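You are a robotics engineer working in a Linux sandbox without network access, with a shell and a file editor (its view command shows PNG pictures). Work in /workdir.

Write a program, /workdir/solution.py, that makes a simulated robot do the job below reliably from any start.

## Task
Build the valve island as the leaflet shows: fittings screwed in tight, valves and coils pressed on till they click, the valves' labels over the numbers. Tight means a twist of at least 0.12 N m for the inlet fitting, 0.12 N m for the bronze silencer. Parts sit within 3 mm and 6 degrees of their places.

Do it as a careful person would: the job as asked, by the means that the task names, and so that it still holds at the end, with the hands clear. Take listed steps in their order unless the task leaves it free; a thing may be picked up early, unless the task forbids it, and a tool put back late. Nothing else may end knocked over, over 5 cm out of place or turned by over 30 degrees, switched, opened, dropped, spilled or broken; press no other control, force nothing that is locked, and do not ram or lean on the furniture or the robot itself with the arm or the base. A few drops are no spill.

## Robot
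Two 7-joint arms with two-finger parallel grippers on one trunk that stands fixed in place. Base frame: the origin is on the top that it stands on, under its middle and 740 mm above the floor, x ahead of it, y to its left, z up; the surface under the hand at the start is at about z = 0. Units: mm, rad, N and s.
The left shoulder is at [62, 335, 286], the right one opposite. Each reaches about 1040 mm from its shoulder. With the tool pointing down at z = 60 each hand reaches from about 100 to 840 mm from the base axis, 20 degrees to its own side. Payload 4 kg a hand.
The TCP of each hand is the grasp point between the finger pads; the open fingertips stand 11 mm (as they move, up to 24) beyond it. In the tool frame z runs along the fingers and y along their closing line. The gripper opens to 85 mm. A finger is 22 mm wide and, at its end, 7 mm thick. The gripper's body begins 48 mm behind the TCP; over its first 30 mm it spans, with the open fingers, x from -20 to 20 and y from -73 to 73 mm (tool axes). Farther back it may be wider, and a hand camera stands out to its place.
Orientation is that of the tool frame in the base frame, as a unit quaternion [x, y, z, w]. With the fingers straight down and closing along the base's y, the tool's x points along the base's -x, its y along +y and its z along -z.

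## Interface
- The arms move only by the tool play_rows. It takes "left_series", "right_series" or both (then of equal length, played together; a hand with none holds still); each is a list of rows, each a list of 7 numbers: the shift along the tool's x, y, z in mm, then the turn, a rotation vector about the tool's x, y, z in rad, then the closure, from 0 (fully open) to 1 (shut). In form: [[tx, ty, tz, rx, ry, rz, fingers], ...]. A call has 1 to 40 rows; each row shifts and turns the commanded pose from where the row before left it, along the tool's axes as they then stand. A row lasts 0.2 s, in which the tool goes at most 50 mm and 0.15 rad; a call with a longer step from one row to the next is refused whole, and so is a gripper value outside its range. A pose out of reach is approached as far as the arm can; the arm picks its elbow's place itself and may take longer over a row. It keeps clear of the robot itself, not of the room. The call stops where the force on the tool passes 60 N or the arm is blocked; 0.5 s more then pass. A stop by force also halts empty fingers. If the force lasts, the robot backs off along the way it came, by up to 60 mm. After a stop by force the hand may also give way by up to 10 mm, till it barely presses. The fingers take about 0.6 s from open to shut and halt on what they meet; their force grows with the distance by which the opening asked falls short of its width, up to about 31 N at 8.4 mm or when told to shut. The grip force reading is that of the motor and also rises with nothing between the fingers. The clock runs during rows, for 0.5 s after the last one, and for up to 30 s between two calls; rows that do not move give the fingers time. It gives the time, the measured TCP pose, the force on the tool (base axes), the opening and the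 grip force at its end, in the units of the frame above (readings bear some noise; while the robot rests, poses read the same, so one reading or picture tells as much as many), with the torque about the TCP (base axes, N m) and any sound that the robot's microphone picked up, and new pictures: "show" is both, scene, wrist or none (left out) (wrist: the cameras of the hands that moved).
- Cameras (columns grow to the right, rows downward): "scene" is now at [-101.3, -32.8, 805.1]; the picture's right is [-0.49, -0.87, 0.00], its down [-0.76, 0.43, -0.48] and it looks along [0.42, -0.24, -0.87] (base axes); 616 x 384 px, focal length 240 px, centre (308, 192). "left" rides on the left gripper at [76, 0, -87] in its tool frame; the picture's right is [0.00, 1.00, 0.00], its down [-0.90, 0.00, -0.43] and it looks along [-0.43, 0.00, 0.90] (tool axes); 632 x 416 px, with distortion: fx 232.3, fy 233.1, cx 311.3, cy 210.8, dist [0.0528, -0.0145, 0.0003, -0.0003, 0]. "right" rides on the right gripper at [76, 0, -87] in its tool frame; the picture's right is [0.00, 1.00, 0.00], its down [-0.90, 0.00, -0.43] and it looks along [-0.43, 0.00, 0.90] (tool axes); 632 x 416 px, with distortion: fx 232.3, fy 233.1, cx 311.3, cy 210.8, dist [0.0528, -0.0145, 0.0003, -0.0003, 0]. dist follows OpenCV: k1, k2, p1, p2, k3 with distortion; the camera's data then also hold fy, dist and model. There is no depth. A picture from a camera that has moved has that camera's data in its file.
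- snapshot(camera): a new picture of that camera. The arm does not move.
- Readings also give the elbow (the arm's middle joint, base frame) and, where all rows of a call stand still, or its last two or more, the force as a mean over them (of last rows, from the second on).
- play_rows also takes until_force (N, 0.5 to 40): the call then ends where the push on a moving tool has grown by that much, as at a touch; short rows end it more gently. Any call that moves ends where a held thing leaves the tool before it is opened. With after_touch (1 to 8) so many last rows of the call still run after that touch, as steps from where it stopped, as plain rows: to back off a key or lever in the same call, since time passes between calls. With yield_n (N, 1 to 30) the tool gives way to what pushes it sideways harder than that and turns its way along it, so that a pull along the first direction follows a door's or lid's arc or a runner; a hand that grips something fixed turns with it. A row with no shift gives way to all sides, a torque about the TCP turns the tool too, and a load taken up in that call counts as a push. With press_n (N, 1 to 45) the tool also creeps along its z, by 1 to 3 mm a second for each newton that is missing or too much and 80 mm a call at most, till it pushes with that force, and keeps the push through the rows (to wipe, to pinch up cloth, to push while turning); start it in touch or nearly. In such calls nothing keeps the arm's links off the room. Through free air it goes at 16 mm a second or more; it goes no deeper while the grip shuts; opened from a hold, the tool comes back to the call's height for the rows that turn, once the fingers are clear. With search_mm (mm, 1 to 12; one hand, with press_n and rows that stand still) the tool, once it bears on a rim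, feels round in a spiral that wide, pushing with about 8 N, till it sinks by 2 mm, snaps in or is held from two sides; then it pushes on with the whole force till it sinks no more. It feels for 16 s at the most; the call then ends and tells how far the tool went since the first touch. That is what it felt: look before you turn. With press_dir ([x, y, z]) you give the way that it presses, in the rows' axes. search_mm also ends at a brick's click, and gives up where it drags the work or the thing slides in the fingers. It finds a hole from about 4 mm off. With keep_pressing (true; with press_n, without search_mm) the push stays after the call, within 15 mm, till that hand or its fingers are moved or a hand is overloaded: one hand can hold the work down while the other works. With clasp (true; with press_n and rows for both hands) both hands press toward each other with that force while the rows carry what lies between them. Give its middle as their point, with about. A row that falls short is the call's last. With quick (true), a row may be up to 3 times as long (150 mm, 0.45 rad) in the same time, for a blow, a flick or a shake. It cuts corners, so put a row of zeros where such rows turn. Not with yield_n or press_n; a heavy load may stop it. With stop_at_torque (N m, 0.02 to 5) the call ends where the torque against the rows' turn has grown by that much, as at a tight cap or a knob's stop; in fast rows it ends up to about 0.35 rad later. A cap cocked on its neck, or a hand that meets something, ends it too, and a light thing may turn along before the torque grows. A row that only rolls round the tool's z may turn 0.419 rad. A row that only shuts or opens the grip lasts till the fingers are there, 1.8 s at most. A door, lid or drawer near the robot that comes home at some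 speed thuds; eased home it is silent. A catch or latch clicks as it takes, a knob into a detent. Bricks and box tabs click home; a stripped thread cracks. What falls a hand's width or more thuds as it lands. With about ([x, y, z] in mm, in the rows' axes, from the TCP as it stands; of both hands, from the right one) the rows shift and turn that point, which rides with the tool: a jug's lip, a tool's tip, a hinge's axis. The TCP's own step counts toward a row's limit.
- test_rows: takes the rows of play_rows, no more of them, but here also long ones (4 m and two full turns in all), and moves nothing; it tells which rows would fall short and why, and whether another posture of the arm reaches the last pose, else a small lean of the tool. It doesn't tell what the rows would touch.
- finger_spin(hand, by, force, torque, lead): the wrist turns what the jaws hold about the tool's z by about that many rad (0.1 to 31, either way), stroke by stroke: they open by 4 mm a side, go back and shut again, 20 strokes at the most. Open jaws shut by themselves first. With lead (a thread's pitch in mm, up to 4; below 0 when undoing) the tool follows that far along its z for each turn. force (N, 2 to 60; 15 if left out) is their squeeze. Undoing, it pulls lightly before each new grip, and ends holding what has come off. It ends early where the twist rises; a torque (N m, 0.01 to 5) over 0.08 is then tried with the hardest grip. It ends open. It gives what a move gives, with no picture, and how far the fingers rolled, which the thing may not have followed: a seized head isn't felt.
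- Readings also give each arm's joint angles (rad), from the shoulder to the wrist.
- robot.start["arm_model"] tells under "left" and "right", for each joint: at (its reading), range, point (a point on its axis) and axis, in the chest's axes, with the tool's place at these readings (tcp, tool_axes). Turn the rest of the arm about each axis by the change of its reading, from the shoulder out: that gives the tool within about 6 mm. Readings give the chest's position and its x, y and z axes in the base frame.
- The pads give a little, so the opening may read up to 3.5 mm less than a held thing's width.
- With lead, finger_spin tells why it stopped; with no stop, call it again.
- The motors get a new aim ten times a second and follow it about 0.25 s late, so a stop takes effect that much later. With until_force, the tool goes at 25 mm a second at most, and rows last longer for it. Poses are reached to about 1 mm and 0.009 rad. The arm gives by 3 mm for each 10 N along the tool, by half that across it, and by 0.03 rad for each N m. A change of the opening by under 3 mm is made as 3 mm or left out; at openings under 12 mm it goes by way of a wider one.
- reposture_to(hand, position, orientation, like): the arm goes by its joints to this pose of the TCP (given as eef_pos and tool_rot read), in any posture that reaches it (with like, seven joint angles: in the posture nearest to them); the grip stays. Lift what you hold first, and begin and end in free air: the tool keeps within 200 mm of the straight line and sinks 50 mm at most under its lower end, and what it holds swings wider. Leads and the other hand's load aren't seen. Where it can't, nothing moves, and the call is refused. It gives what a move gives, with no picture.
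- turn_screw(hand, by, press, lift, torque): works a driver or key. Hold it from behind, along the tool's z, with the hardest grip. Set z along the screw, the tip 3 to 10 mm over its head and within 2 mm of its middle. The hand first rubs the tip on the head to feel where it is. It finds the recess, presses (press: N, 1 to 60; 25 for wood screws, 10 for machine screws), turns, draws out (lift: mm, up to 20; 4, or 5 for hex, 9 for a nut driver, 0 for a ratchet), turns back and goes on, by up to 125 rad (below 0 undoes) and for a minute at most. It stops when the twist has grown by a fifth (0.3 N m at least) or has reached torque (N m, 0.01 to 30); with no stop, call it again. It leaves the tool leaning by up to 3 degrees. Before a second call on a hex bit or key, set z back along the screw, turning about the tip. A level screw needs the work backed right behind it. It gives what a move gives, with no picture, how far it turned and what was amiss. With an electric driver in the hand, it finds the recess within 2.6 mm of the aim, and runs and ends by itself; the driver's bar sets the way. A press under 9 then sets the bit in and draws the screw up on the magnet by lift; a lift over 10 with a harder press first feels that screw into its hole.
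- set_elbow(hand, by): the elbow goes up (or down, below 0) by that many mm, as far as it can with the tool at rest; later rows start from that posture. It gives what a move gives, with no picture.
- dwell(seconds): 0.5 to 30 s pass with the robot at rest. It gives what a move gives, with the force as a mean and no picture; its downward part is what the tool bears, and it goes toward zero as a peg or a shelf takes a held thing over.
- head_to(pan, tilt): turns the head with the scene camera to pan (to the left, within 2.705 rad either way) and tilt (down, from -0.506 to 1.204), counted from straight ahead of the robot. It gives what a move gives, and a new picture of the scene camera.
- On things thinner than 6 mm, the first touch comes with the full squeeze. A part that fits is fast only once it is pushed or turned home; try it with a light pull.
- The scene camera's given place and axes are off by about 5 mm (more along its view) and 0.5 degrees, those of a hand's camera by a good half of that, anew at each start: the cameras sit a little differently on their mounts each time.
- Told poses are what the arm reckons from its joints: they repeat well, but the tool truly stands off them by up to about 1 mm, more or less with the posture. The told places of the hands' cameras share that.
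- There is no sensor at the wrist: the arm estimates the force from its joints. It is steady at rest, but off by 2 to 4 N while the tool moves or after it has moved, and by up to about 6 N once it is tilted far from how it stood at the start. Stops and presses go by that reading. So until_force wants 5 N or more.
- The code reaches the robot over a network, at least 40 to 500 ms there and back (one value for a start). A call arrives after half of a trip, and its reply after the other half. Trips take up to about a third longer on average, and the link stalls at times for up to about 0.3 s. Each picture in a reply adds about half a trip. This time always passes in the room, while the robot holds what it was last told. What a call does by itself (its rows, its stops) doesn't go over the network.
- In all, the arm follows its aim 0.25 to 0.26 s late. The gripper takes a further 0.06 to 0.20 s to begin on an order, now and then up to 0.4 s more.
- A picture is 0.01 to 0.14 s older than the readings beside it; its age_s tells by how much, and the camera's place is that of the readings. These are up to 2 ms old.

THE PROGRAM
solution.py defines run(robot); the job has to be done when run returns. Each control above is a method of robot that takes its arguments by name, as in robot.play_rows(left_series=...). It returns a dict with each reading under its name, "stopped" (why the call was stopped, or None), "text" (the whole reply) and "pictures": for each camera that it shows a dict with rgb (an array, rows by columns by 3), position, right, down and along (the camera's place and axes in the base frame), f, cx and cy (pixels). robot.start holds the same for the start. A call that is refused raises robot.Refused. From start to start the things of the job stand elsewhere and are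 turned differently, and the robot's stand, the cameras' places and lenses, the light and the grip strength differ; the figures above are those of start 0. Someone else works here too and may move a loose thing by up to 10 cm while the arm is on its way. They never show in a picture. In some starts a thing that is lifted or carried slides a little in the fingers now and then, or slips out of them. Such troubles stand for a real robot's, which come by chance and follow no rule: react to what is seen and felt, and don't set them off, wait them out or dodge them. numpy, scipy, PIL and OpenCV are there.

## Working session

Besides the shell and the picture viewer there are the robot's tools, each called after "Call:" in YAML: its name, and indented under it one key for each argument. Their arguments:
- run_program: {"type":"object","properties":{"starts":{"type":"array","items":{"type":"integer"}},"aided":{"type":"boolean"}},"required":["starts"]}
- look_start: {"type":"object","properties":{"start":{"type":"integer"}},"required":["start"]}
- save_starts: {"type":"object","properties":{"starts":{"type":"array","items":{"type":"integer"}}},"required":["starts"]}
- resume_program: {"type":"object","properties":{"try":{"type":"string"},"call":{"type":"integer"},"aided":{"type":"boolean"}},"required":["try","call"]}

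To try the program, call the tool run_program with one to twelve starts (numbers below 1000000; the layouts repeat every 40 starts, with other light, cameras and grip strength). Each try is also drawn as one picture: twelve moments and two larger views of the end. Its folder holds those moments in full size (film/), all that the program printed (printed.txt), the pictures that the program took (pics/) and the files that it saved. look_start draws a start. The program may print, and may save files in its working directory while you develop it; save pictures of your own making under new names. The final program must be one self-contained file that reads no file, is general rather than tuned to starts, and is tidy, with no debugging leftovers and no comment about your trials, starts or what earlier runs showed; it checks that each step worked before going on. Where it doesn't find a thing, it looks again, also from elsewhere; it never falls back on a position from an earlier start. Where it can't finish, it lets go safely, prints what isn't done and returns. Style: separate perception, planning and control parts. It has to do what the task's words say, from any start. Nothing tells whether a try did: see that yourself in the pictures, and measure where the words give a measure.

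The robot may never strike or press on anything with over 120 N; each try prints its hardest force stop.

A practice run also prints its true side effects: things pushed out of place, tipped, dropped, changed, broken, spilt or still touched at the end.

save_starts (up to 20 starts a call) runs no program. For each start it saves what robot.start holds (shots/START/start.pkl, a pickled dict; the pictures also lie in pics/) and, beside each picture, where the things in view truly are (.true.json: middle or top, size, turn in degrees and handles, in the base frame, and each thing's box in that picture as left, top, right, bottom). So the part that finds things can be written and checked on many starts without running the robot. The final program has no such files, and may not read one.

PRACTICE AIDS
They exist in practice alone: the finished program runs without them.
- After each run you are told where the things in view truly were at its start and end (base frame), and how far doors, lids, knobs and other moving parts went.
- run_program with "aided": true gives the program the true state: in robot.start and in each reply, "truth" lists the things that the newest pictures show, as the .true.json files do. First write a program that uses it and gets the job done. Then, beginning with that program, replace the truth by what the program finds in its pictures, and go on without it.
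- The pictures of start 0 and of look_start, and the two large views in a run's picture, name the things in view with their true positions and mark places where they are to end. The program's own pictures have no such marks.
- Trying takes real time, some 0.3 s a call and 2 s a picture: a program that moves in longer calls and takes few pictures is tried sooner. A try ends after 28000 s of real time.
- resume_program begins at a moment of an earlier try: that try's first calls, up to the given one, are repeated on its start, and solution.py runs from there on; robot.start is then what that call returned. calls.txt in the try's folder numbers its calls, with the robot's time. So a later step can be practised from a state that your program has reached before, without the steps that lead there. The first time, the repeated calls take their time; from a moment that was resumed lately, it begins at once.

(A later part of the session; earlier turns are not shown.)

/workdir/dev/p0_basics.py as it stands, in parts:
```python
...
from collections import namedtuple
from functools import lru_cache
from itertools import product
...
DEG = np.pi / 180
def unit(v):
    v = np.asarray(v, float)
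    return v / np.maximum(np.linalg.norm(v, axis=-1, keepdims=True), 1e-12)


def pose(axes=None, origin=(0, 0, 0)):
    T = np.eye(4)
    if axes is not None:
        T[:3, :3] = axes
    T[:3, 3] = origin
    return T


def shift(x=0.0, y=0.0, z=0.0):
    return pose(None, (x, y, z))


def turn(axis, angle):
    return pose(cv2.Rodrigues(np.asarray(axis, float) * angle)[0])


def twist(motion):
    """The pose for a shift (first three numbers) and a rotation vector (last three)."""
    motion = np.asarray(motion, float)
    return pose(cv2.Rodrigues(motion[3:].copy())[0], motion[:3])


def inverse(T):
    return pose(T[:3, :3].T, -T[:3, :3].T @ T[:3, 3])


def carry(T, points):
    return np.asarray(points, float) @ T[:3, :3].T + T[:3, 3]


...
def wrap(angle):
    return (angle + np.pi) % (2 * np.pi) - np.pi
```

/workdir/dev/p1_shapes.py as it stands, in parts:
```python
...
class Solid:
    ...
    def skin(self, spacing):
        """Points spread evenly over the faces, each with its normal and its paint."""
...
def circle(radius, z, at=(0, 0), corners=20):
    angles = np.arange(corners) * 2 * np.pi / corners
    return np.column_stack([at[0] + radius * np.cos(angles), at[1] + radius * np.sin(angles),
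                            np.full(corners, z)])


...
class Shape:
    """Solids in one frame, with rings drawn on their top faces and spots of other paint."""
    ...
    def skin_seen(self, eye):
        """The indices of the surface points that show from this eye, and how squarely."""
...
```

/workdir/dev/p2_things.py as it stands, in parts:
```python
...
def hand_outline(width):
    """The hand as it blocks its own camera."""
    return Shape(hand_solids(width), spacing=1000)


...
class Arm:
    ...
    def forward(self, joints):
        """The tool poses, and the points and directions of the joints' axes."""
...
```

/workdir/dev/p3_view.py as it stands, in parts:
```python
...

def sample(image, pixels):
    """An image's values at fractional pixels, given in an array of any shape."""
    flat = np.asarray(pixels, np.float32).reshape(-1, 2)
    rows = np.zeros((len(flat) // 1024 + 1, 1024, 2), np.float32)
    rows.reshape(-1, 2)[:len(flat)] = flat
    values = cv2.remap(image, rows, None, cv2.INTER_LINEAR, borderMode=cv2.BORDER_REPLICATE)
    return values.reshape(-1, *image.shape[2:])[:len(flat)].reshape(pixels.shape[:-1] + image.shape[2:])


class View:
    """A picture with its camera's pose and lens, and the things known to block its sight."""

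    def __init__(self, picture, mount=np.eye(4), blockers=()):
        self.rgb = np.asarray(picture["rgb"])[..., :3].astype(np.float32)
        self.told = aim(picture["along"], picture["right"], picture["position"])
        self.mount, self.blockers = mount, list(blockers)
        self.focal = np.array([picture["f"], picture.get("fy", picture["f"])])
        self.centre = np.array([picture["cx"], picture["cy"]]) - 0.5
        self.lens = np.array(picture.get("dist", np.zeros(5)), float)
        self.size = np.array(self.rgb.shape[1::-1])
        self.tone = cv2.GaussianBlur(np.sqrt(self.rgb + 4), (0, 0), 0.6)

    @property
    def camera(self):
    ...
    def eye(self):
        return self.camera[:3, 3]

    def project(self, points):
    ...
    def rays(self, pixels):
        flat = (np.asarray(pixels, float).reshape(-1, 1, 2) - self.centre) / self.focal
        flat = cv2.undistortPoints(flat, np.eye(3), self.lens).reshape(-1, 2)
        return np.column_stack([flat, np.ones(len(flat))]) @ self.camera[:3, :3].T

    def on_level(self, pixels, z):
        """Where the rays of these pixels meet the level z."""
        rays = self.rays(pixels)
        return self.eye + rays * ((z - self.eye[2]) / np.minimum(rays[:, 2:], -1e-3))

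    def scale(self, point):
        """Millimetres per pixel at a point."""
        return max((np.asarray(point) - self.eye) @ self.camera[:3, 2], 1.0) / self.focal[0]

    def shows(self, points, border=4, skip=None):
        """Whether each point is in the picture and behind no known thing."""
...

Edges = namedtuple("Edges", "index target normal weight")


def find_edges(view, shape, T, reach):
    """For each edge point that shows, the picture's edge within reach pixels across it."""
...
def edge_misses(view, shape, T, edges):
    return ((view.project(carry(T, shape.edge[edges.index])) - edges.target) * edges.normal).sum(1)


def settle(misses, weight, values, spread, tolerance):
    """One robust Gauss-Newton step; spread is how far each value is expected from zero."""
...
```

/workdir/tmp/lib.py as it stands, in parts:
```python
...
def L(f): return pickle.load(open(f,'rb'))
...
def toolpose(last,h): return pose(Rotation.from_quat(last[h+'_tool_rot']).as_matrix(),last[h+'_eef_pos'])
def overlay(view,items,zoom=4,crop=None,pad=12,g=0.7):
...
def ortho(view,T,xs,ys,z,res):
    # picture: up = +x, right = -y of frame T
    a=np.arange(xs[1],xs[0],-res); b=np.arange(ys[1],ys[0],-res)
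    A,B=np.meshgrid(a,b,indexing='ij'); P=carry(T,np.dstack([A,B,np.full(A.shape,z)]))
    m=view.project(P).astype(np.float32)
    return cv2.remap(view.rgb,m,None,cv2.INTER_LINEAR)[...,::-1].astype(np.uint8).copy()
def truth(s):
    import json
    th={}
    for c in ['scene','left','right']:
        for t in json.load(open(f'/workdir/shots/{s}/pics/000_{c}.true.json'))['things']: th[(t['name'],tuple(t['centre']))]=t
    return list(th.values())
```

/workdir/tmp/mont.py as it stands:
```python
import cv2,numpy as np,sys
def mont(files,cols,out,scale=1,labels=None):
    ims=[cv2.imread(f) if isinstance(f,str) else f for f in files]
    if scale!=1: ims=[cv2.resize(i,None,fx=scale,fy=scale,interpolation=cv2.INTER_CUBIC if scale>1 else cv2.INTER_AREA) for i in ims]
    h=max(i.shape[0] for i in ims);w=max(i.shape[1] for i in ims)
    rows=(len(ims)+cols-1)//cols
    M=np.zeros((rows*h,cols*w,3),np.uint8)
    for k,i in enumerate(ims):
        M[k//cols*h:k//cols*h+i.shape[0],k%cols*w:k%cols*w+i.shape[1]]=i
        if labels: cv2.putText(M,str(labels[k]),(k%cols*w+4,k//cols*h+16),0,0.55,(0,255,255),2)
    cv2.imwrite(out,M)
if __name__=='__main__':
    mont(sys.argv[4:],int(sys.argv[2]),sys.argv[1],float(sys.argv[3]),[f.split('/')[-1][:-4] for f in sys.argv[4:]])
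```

View /workdir/tmp/m0.png

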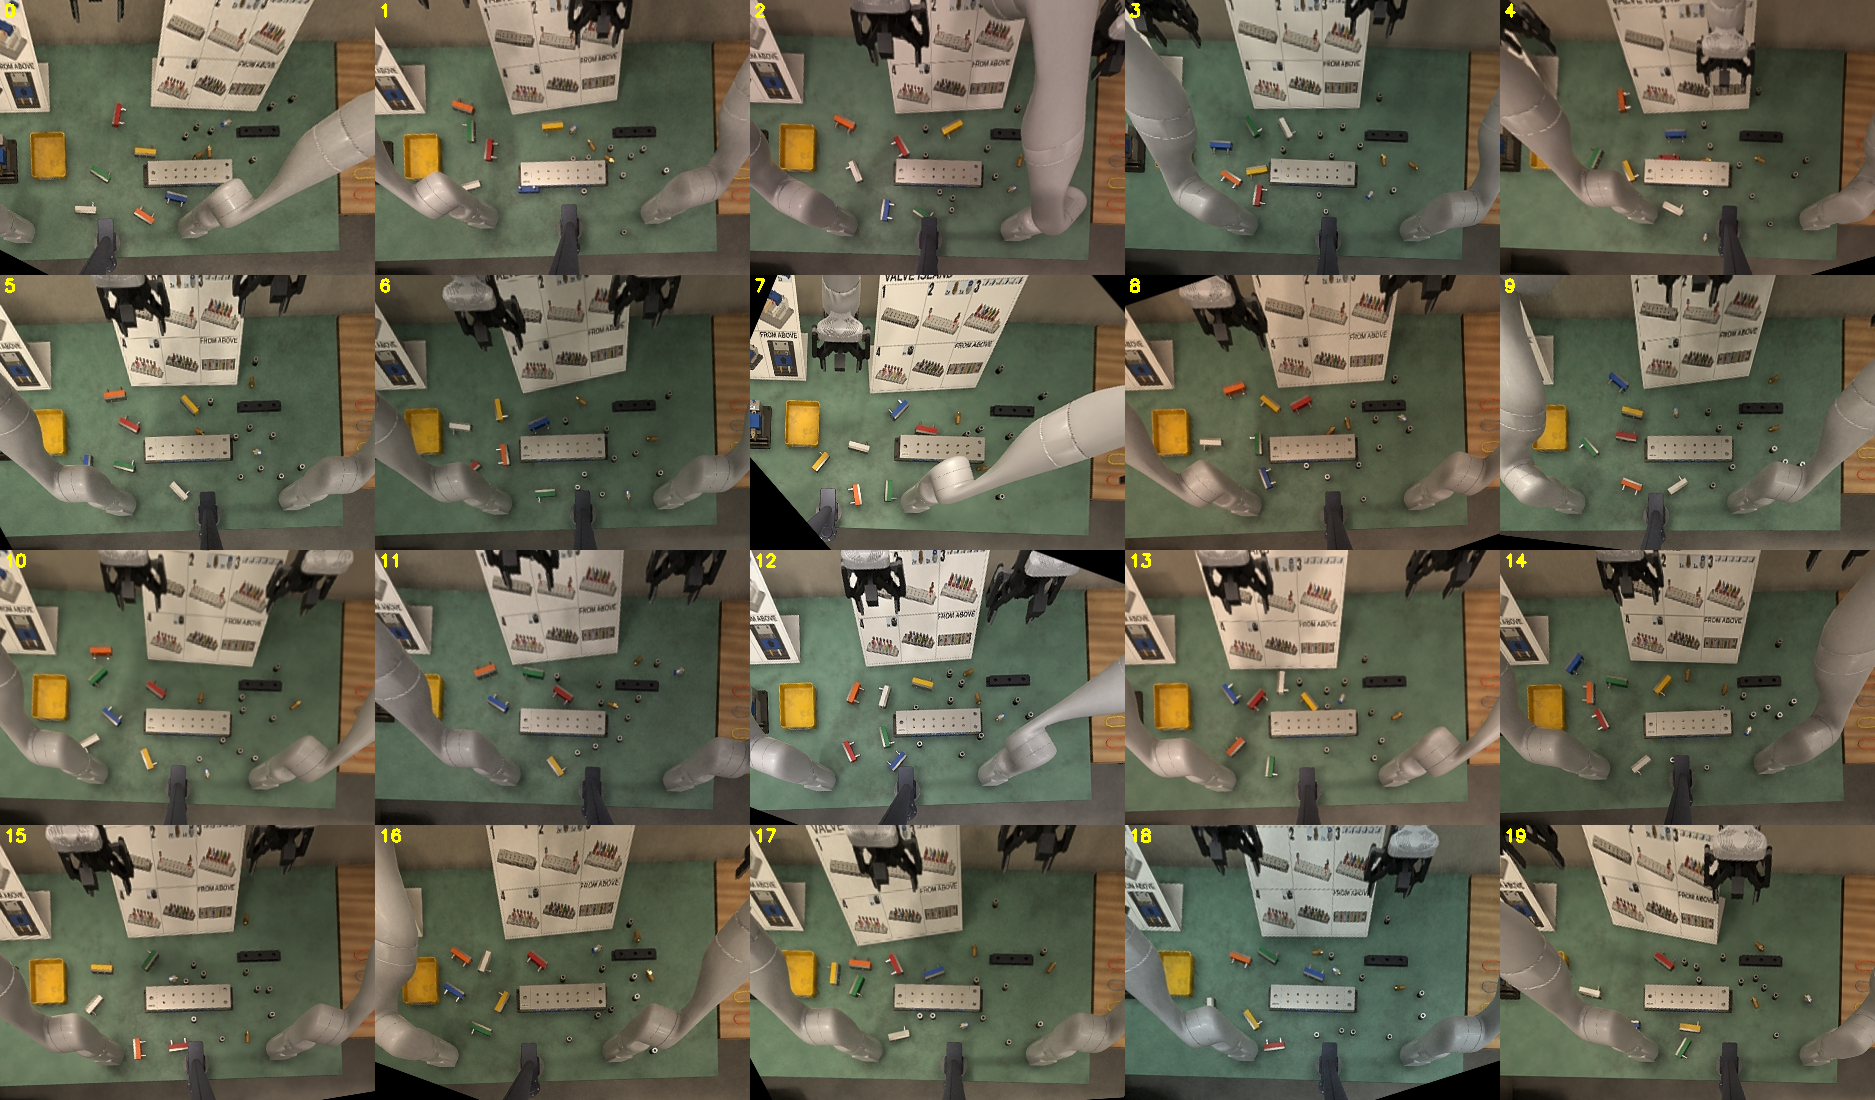

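```bash
cd /workdir
python3 - <<'E'
s=open('/workdir/dev/p3_view.py').read()
s=s.replace('''class View:
    """A picture with its camera's pose and lens, and the things known to block its sight."""

    def __init__(self, picture, mount=np.eye(4), blockers=()):
''','''class View:
    """A picture with its camera's pose and lens, and the things known to block its sight."""

    def __init__(self, picture, mount=np.eye(4), blockers=(), bench=None):
        """mount corrects the told camera pose; bench holds points spread over the bench's mat."""
        self.bench = bench
''')
s=s.replace('''

Edges = namedtuple''','''
    @cached_property
    def colours(self):
        """Per pixel, on a log scale and against the mat's: red to green, blue to green, brightness."""
        red, green, blue = np.log(cv2.GaussianBlur(self.rgb, (0, 0), 0.6) + 10).transpose(2, 0, 1)
        colours = np.dstack([red - green, blue - green, (red + green + blue) / 3])
        mat = sample(colours, self.project(self.bench[self.shows(self.bench)]))
        mat = mat if len(mat) >= 15 else colours.reshape(-1, 3)
        colours -= np.median(mat[mat[:, 0] <= np.percentile(mat[:, 0], 70)], 0)
        coarse = cv2.resize(colours, None, fx=0.125, fy=0.125, interpolation=cv2.INTER_NEAREST)
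        on_mat = (np.abs(coarse) < (0.07, 0.07, 0.9)).all(2).astype(np.float32)
        light = cv2.GaussianBlur(on_mat * coarse[..., 2], (0, 0), 3) / (cv2.GaussianBlur(on_mat, (0, 0), 3) + 0.02)
        colours[..., 2] -= cv2.resize(light, tuple(self.size))
        return colours

    @cached_property
    def paints(self):
        """Per paint, a picture of how likely each pixel shows it."""
        odds = {}
        for paint, share, mean, inverse_spread in PAINT_CLOUDS:
            miss = cv2.transform(self.colours - np.float32(mean), np.float32(inverse_spread))
            cloud = np.float32(share * np.linalg.det(inverse_spread)) / (1 + (miss * miss).sum(2) / 6) ** 4.5
            odds[paint] = odds.get(paint, 0) + cloud
        total = sum(odds.values()) + np.float32(1e-4)
        return {paint: cloud / total for paint, cloud in odds.items()}


Edges = namedtuple''')
s=s.replace('''def sample(image''','''def cloud(paint, share, mean, spread, ties):
    """A cluster of a paint's colours (see View.colours), from its spreads and their correlations."""
    ab, av, bv = ties
    covariance = np.outer(spread, spread) * [[1, ab, av], [ab, 1, bv], [av, bv, 1]]
    return paint, share, mean, np.linalg.inv(np.linalg.cholesky(covariance))


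#CLOUDS
PAINT_CLOUDS = [cloud(*row) for row in [
    ("mat", 3, (0, 0, -0.05), (0.035, 0.035, 0.2), (0, 0, 0)),
    ("red", 1, (1.3, 0.1, -0.5), (0.2, 0.1, 0.3), (0, 0, 0)),
    ("blue", 1, (-0.35, 0.85, -0.3), (0.15, 0.15, 0.3), (0, 0, 0)),
    ("yellow", 1, (0.45, -1.1, 0), (0.08, 0.25, 0.3), (0, 0, 0)),
    ("green", 1, (-0.65, -0.35, -0.3), (0.2, 0.1, 0.3), (0, 0, 0)),
    ("orange", 1, (0.85, -0.6, 0), (0.1, 0.2, 0.3), (0, 0, 0)),
    ("pale", 1, (0.22, 0.08, 0.35), (0.06, 0.05, 0.3), (0, 0, 0)),
    ("bronze", 1, (0.5, -0.5, 0), (0.1, 0.15, 0.3), (0, 0, 0)),
    ("dark", 1, (0.15, 0.08, -1.1), (0.1, 0.1, 0.35), (0, 0, 0)),
]]
#END


def sample(image''')
s+='''Sighting = namedtuple("Sighting", "kind rest pose paint edge share")
"""A part found in a picture: how well its paints and edges agree, and the share of it that shows."""

SLIDES = [(1, 0, 0, 0, 0, 0), (0, 1, 0, 0, 0, 0)]
SWIVEL = (0, 0, 0, 0, 0, 1)


def refine(views, shape, posed, spread, reaches):
    """The pose that lays the shape's edges on the pictures'; posed maps free values to a pose."""
    values, spread = np.zeros(len(spread)), np.array(spread, float)
    for reach in reaches:
        found = [(view, find_edges(view, shape, posed(values), reach)) for view in views]
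        weight = np.concatenate([edges.weight for _, edges in found])

        def misses(values):
            T = posed(values)
            return np.concatenate([edge_misses(view, shape, T, edges) for view, edges in found])

        values = settle(misses, weight, values, spread, reach / 2)
    return posed(values)


def refine_resting(views, shape, T, rolls=False, reaches=(4, 3, 2, 1.5, 1.2)):
    """Refines a pose by sliding and swivelling it on its support, and maybe by rolling it."""
    middle = carry(T, shape.middle)

    def posed(values):
        moved = shift(*(middle + (*values[:2], 0))) @ turn(Z, values[2]) @ shift(*-middle) @ T
        return moved @ turn(Z, values[3]) if rolls else moved

    return refine(views, shape, posed, (4, 4, 0.1, 0.3)[:3 + rolls], reaches)


def edge_support(view, shape, T):
    """The share of the shape's visible edges that the picture bears out."""
    edges = find_edges(view, shape, T, 1.5)
    fit = edges.weight * np.exp(-(edge_misses(view, shape, T, edges) / 1.1) ** 2)
    return float(fit.mean()) if len(fit) else 0.0


def paint_agreement(view, shape, index, pixels):
    """How likely the pixels (one for each skin point, along the last axis) have that point's paint."""
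    agreement = np.zeros(pixels.shape[:-1])
    for paint in set(shape.paint[index]):
        own = shape.paint[index] == paint
        agreement[..., own] = sample(view.paints[paint], pixels[..., own, :])
    return agreement


def judge(view, kind, rest, T):
    shape = kind.shape
    index, square = shape.skin_seen(carry(inverse(T), view.eye))
    points = carry(T, shape.skin[index])
    weight = square * view.shows(points, skip=shape)
    paint = weight @ paint_agreement(view, shape, index, view.project(points)) / max(weight.sum(), 1e-6)
    return Sighting(kind, rest, T, float(paint), edge_support(view, shape, T), weight.sum() / square.sum())


def merit(sighting):
    return sighting.paint * sighting.edge if sighting.share > 0.55 else 0.0


def is_round(kind, rest):
    return kind.family != "valve" and rest != "lying"


def best_sighting(view, kind, place, rests):
    """The best way to see a part of this kind about this place on the bench."""
    shape, trials = kind.shape, []
    steps = np.arange(-3, 4) * (4.0 if kind.family == "valve" else 2.5)
    slides = np.array([(a, b, 0) for a, b in product(steps, steps)])
    for rest in rests:
        for yaw in [0] if is_round(kind, rest) else np.arange(24) * 15 * DEG:
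            T = turn(Z, yaw) @ kind.rests[rest]
            T = shift(*(np.asarray(place) - carry(T, shape.middle))[:2]) @ T
            index, square = shape.skin_seen(carry(inverse(T), view.eye))
            index, square = index[::1 + len(index) // 90], square[::1 + len(index) // 90]
            points = carry(T, shape.skin[index])
            agreement = paint_agreement(view, shape, index, view.project(points + slides[:, None]))
            scores = agreement @ square / square.sum()
            trials.append((scores.max(), rest, yaw, shift(*slides[scores.argmax()]) @ T))
    trials.sort(key=lambda trial: -trial[0])
    chosen = []
    for score, rest, yaw, T in trials:
        fresh = all(rest != other[0] or abs(wrap(yaw - other[1])) > 40 * DEG for other in chosen)
        if fresh and score > max(0.3, 0.7 * trials[0][0]) and len(chosen) < 5:
            chosen.append((rest, yaw, T))
    return max((sight(view, kind, rest, T) for rest, _, T in chosen), key=merit, default=None)


def sight(view, kind, rest, T):
    """Fits a part to the picture, starting from a pose near its true one."""
    reach = np.clip(3.0 / view.scale(T[:3, 3]), 2, 5)
    T = refine_resting([view], kind.shape, T, reaches=(reach, reach, 0.7 * reach, 1.5))
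    if kind.family != "fitting":
        return judge(view, kind, rest, refine_resting([view], kind.shape, T, reaches=(1.3, 1.2)))
    T = max((T @ turn(Z, roll * DEG) for roll in range(0, 60, 10)),
            key=lambda rolled: edge_support(view, kind.shape, rolled))
    return judge(view, kind, rest, refine_resting([view], kind.shape, T, rest == "lying", (2, 1.5, 1.2)))


def seeds(view, kind, ground):
    """The places among a grid of bench points where the picture has the kind's paints."""
    pixels = view.project(ground)
    spacing = np.linalg.norm(ground[0, 1] - ground[0, 0])
    blur = (8.0 if kind.family == "valve" else 5.0) / spacing
    inside = ((pixels > 0) & (pixels < view.size - 1)).all(-1)
    shares = [cv2.GaussianBlur(sample(view.paints[paint], pixels) * inside, (0, 0), blur) for paint in kind.paints]
    strength = sum(shares)
    mixed = np.min([cv2.GaussianBlur(share, (0, 0), blur) for share in shares], 0) > 0.025
    peaks = (strength >= cv2.dilate(strength, np.ones((7, 7)))) & (strength > 0.42) & mixed
    places = ground[peaks][np.argsort(-strength[peaks])]
    return places[view.shows(places)]


'''
open('/workdir/dev/p3_view.py','w').write(s)
s=open('/workdir/dev/p0_basics.py').read()
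s=s.replace("import lru_cache","import cached_property, lru_cache")
open('/workdir/dev/p0_basics.py','w').write(s)
E
cd tmp; cat > a5.py <<'E'
from lib import *
import time,sys
M=L('manis.pkl'); K={k.name:k for k in VALVES+[INLET]}; K['solenoid coil']=COIL; K['bronze silencer']=SILENCER
res=[];t0=time.time(); data={}
def grid(T,xs,ys,z,st):
    A,B=np.meshgrid(np.arange(*xs,st),np.arange(*ys,st),indexing='ij'); return carry(T,np.dstack([A,B,np.full(A.shape,z)]))
for s in range(0,40):
    d=L(f'../shots/{s}/start.pkl'); th=truth(s)
    for h in HANDS:
        v=View(d['pictures'][h],blockers=[(hand_outline(85),toolpose(d,h)),(MANIFOLD,M[s])],bench=grid(M[s],(-250,250),(-560,480),0,25).reshape(-1,3))
        if v.shows(v.bench).sum()<40: continue
        items=[(K[t['name']],np.array(t['centre']),t) for t in th]
        for p in seeds(v,SILENCER,grid(M[s],(-250,400),(-520,130),14,3))[:3]: items.append((SILENCER,p,None))
        for k,c,t in items:
            if not v.shows(c+np.array([[30,30,0],[-30,-30,0],[30,-30,0],[-30,30,0]]),10).all(): continue
            if c[0]>M[s][0,3]+240: continue
            r=best_sighting(v,k,c,[r for r in k.rests if r!='inverted'])
            if r is None: res.append((s,h,k.name,None,0,0,99,0)); continue
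            e=np.linalg.norm((carry(r.pose,k.shape.middle)-c)[:2]); res.append((s,h,k.name,r.rest,r.paint,r.edge,e,v.scale(c)))
            if r.edge>0.35 and e<7 and r.paint>0.4:
                i,sq=k.shape.skin_seen(carry(inverse(r.pose),v.eye)); P=carry(r.pose,k.shape.skin[i]); ok=v.shows(P)&(sq>0.3)
                for p_,c_ in zip(k.shape.paint[i][ok],sample(v.colours,v.project(P[ok]))): data.setdefault(str(p_),[]).append(c_)
        P=v.bench[v.shows(v.bench)]; P=P[np.min([np.linalg.norm(P-c,axis=1) for _,c,_ in items],0)>45]
        data.setdefault('mat',[]).extend(sample(v.colours,v.project(P)))
print(time.time()-t0)
pickle.dump((res,data),open('a5.pkl','wb'))
from collections import Counter
for n in sorted({r[2] for r in res}):
    R=[r for r in res if r[2]==n]; a=np.array([r[4:7] for r in R]); print(n,len(R),dict(Counter(r[3] for r in R)),'paint',np.percentile(a[:,0],[5,50]),'edge',np.percentile(a[:,1],[5,50]),'err',np.percentile(a[:,2],[50,95]))
for p in data: print(p,len(data[p]),np.percentile(data[p],[10,50,90],axis=0).T.ravel())
E
time python3 a5.py
```

```text
39.881123542785645
blue valve 32 {'left': 29, 'right': 3} paint [0.67 0.86] edge [0.35 0.65] err [3.15 6.51]
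coil 206 {'upright': 206} paint [0.77 0.92] edge [0.65 0.79] err [3.35 7.04]
green valve 26 {'right': 24, 'left': 2} paint [0.65 0.83] edge [0.45 0.73] err [ 4.42 10.16]
inlet fitting 33 {'lying': 33} paint [0.69 0.8 ] edge [0.5  0.65] err [3.12 6.81]
orange valve 30 {'left': 25, 'right': 5} paint [0.56 0.73] edge [0.34 0.73] err [4.07 7.65]
red valve 31 {'left': 29, 'right': 2} paint [0.61 0.85] edge [0.46 0.7 ] err [3.48 8.21]
silencer 73 {None: 3, 'lying': 68, 'upright': 2} paint [0.59 0.82] edge [0.36 0.62] err [ 4.91 10.63]
white valve 25 {'right': 21, 'left': 3, 'upright': 1} paint [0.65 0.87] edge [0.36 0.63] err [4.18 8.61]
yellow valve 32 {'right': 27, 'left': 5} paint [0.54 0.74] edge [0.55 0.68] err [3.95 6.94]
pale 18290 [ 0.09  0.19  0.25 -0.03  0.07  0.12 -0.46  0.3   0.71]
red 3507 [ 0.72  1.02  1.23 -0.02  0.05  0.09 -0.76 -0.16 -0.02]
yellow 3748 [ 0.33  0.4   0.42 -1.35 -0.93 -0.51 -0.49  0.17  0.31]
dark 2851 [-0.    0.19  0.3  -0.28 -0.08  0.12 -1.83 -1.15 -0.67]
bronze 4409 [ 0.18  0.37  0.45 -0.49 -0.38 -0.2  -0.55 -0.18  0.2 ]
blue 3921 [-0.25 -0.12  0.01  0.36  0.6   0.69 -0.61 -0.03  0.12]
mat 16386 [-0.01  0.    0.06 -0.01  0.    0.03 -0.1   0.01  0.07]
green 2697 [-0.5  -0.33 -0.14 -0.3  -0.21 -0.13 -0.72 -0.16  0.  ]
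orange 3623 [ 0.6   0.8   0.9  -0.7  -0.44 -0.21 -0.74  0.02  0.15]
real	0m40.699s
user	0m40.426s
sys	0m0.412s
```

```bash
cd /workdir/tmp; cat > a6.py <<'E'
from lib import *
m,Ts=L('ba.pkl')
R=[L(f) for f in sorted(glob.glob('../runs/004_start3/*_right.pkl'))]
V=[View(r['pic'],twist(m)) for r in R]
def px(u,v): return np.array([631.5-(u+.5)/1.5,415.5-(v+.5)/1.5])
bl=V[2].on_level(px(1102-948,582),0)[0]; br=V[2].on_level(px(1742-948,549),0)[0]
print(bl,br,V[1].on_level(px(249,454),0),V[1].on_level(px(709,436),0),np.linalg.norm(bl-br))
e=unit(br-bl)
for v,u,b in((V[2],(1033-948,93),bl),(V[2],(1785-948,78),br),(V[1],(731,93),br),(V[3],(615,702-624),br)):
    r=v.rays(px(*u))[0]; t=((b-v.eye)@e)/(r@e); p=v.eye+t*r-b; print(p,np.linalg.norm(p),np.degrees(np.arctan2(np.hypot(*p[:2]),p[2])))
d=L('../shots/3/start.pkl')
for h in HANDS:
    a=Arm(d['arm_model'][h],shift(*d['chest position'])); T,p,ax=a.forward(np.zeros(7)); print(h,T[0][:3].ravel(),'\n',p[0].ravel(),'\n',ax[0].ravel())
    for r in R[:3]:
        if h=='right': print(a.forward(r['last'][h+'_joint angles'])[0][0][:3,3]-r['last'][h+'_eef_pos'])
M=L('manis.pkl'); ims=[]
for s in (7,0,12,16):
    v=View(L(f'../shots/{s}/start.pkl')['pictures']['scene']); ims.append(overlay(v,[(MAST,np.eye(4))],1)[:0]) if 0 else None
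    im=ortho(v,M[s],(-150,560),(300,1050),0,2)
    for x in range(-100,560,100):
        for y in range(300,1050,100): cv2.circle(im,((1050-y)//2,(560-x)//2),2,(0,0,255) if (x,y)!=(0,500) else (255,0,0),-1)
    ims.append(im)
r=L(sorted(glob.glob('../runs/006_start3/*_left.pkl'))[0]); 
v=View(L('../runs/004_start3/01_scene.pkl')['pic']); MS=Shape(MAST.solids,spacing=10)
ims.append(overlay(v,[(MS,np.eye(4))],2.5,(240,240,390,384)))
mont(ims,5,'m0.png')
E
python3 a6.py
```

```text
[523.02 319.87   0.  ] [ 542.53 -110.16    0.  ] [[524.11 319.24   0.  ]] [[ 544.06 -109.74    0.  ]] 430.4678472907306
[147.45   6.69 256.38] 295.8328597847632 29.928788909757017
[155.78   7.06 264.78] 307.2884391388584 30.495422909125395
[159.78   7.25 263.25] 308.0280060151045 31.281368980298314
[161.93   7.34 264.54] 310.2549683423529 31.49791728140623
left [  -1.     -0.     -0.     59.99    0.     -1.      0.    328.58   -0.      0.      1.   1330.49] 
 [  60.    329.9   157.6    60.05  335.28  285.9    59.99  341.66  496.29   60.    335.27  706.69   59.99  328.92  915.14   60.08  328.75 1020.99   60.01  328.57 1188.39] 
 [ 0.  0. -1.  0.  1.  0.  0. -0.  1.  0.  1. -0. -0.  0.  1.  0.  1. -0. -0.  0.  1.]
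right [  -1.      0.     -0.     60.07   -0.     -1.     -0.   -328.9    -0.     -0.      1.   1330.56] 
 [  60.   -330.1   157.6    60.01 -335.48  285.9    59.97 -341.87  496.33   59.97 -335.47  706.7    59.98 -329.18  915.11   59.94 -328.92 1021.06   60.   -328.81 1188.56] 
 [ 0.  0.  1. -0.  1.  0.  0.  0. -1. -0.  1.  0.  0.  0. -1. -0.  1.  0.  0.  0. -1.]
[0.28 0.75 0.7 ]
[ 0.39 -0.95 -0.11]
[-0.69  0.34  0.2 ]
```

View /workdir/tmp/m0.png

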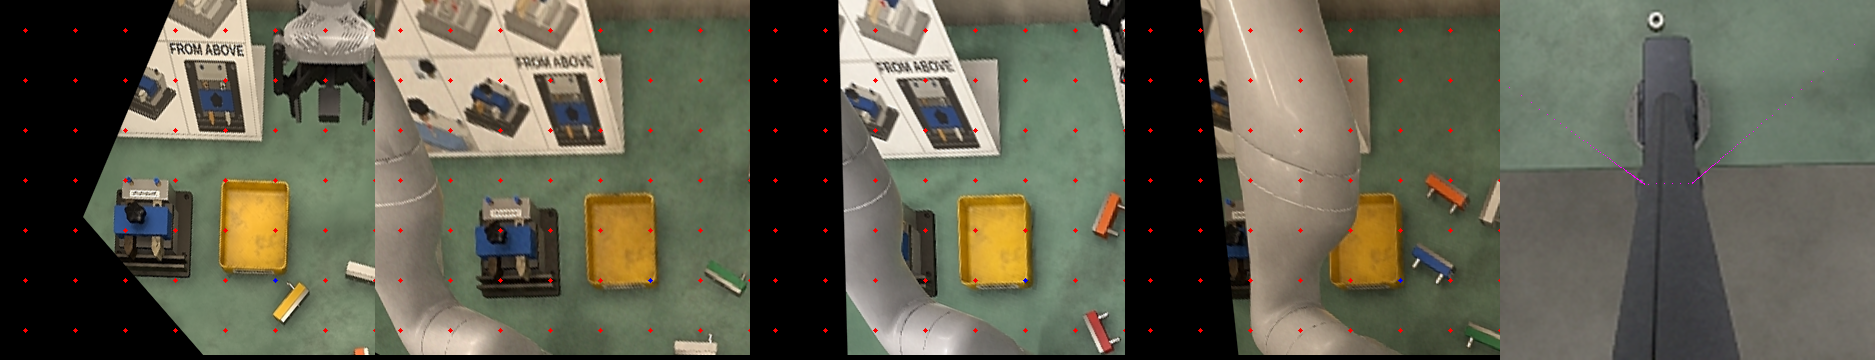

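```bash
cd /workdir; ls; ls dev tmp runs; wc -l dev/*.py
```

```text
dev
pics
runs
shots
solution.py
start0
tmp
dev:
e1.py
p0_basics.py
p1_shapes.py
p2_things.py
p3_view.py
x0.py

runs:
002_start1
004_start3
005_start3
006_start3

tmp:
a1.py
a2.py
a3.py
a4.py
a5.pkl
a5.py
a6.py
ba.pkl
ba.py
lib.py
m0.png
m1.png
manis.pkl
mont.py
truth.py
u.py
   31 dev/e1.py
   99 dev/p0_basics.py
  127 dev/p1_shapes.py
  163 dev/p2_things.py
  271 dev/p3_view.py
   44 dev/x0.py
  735 total
```

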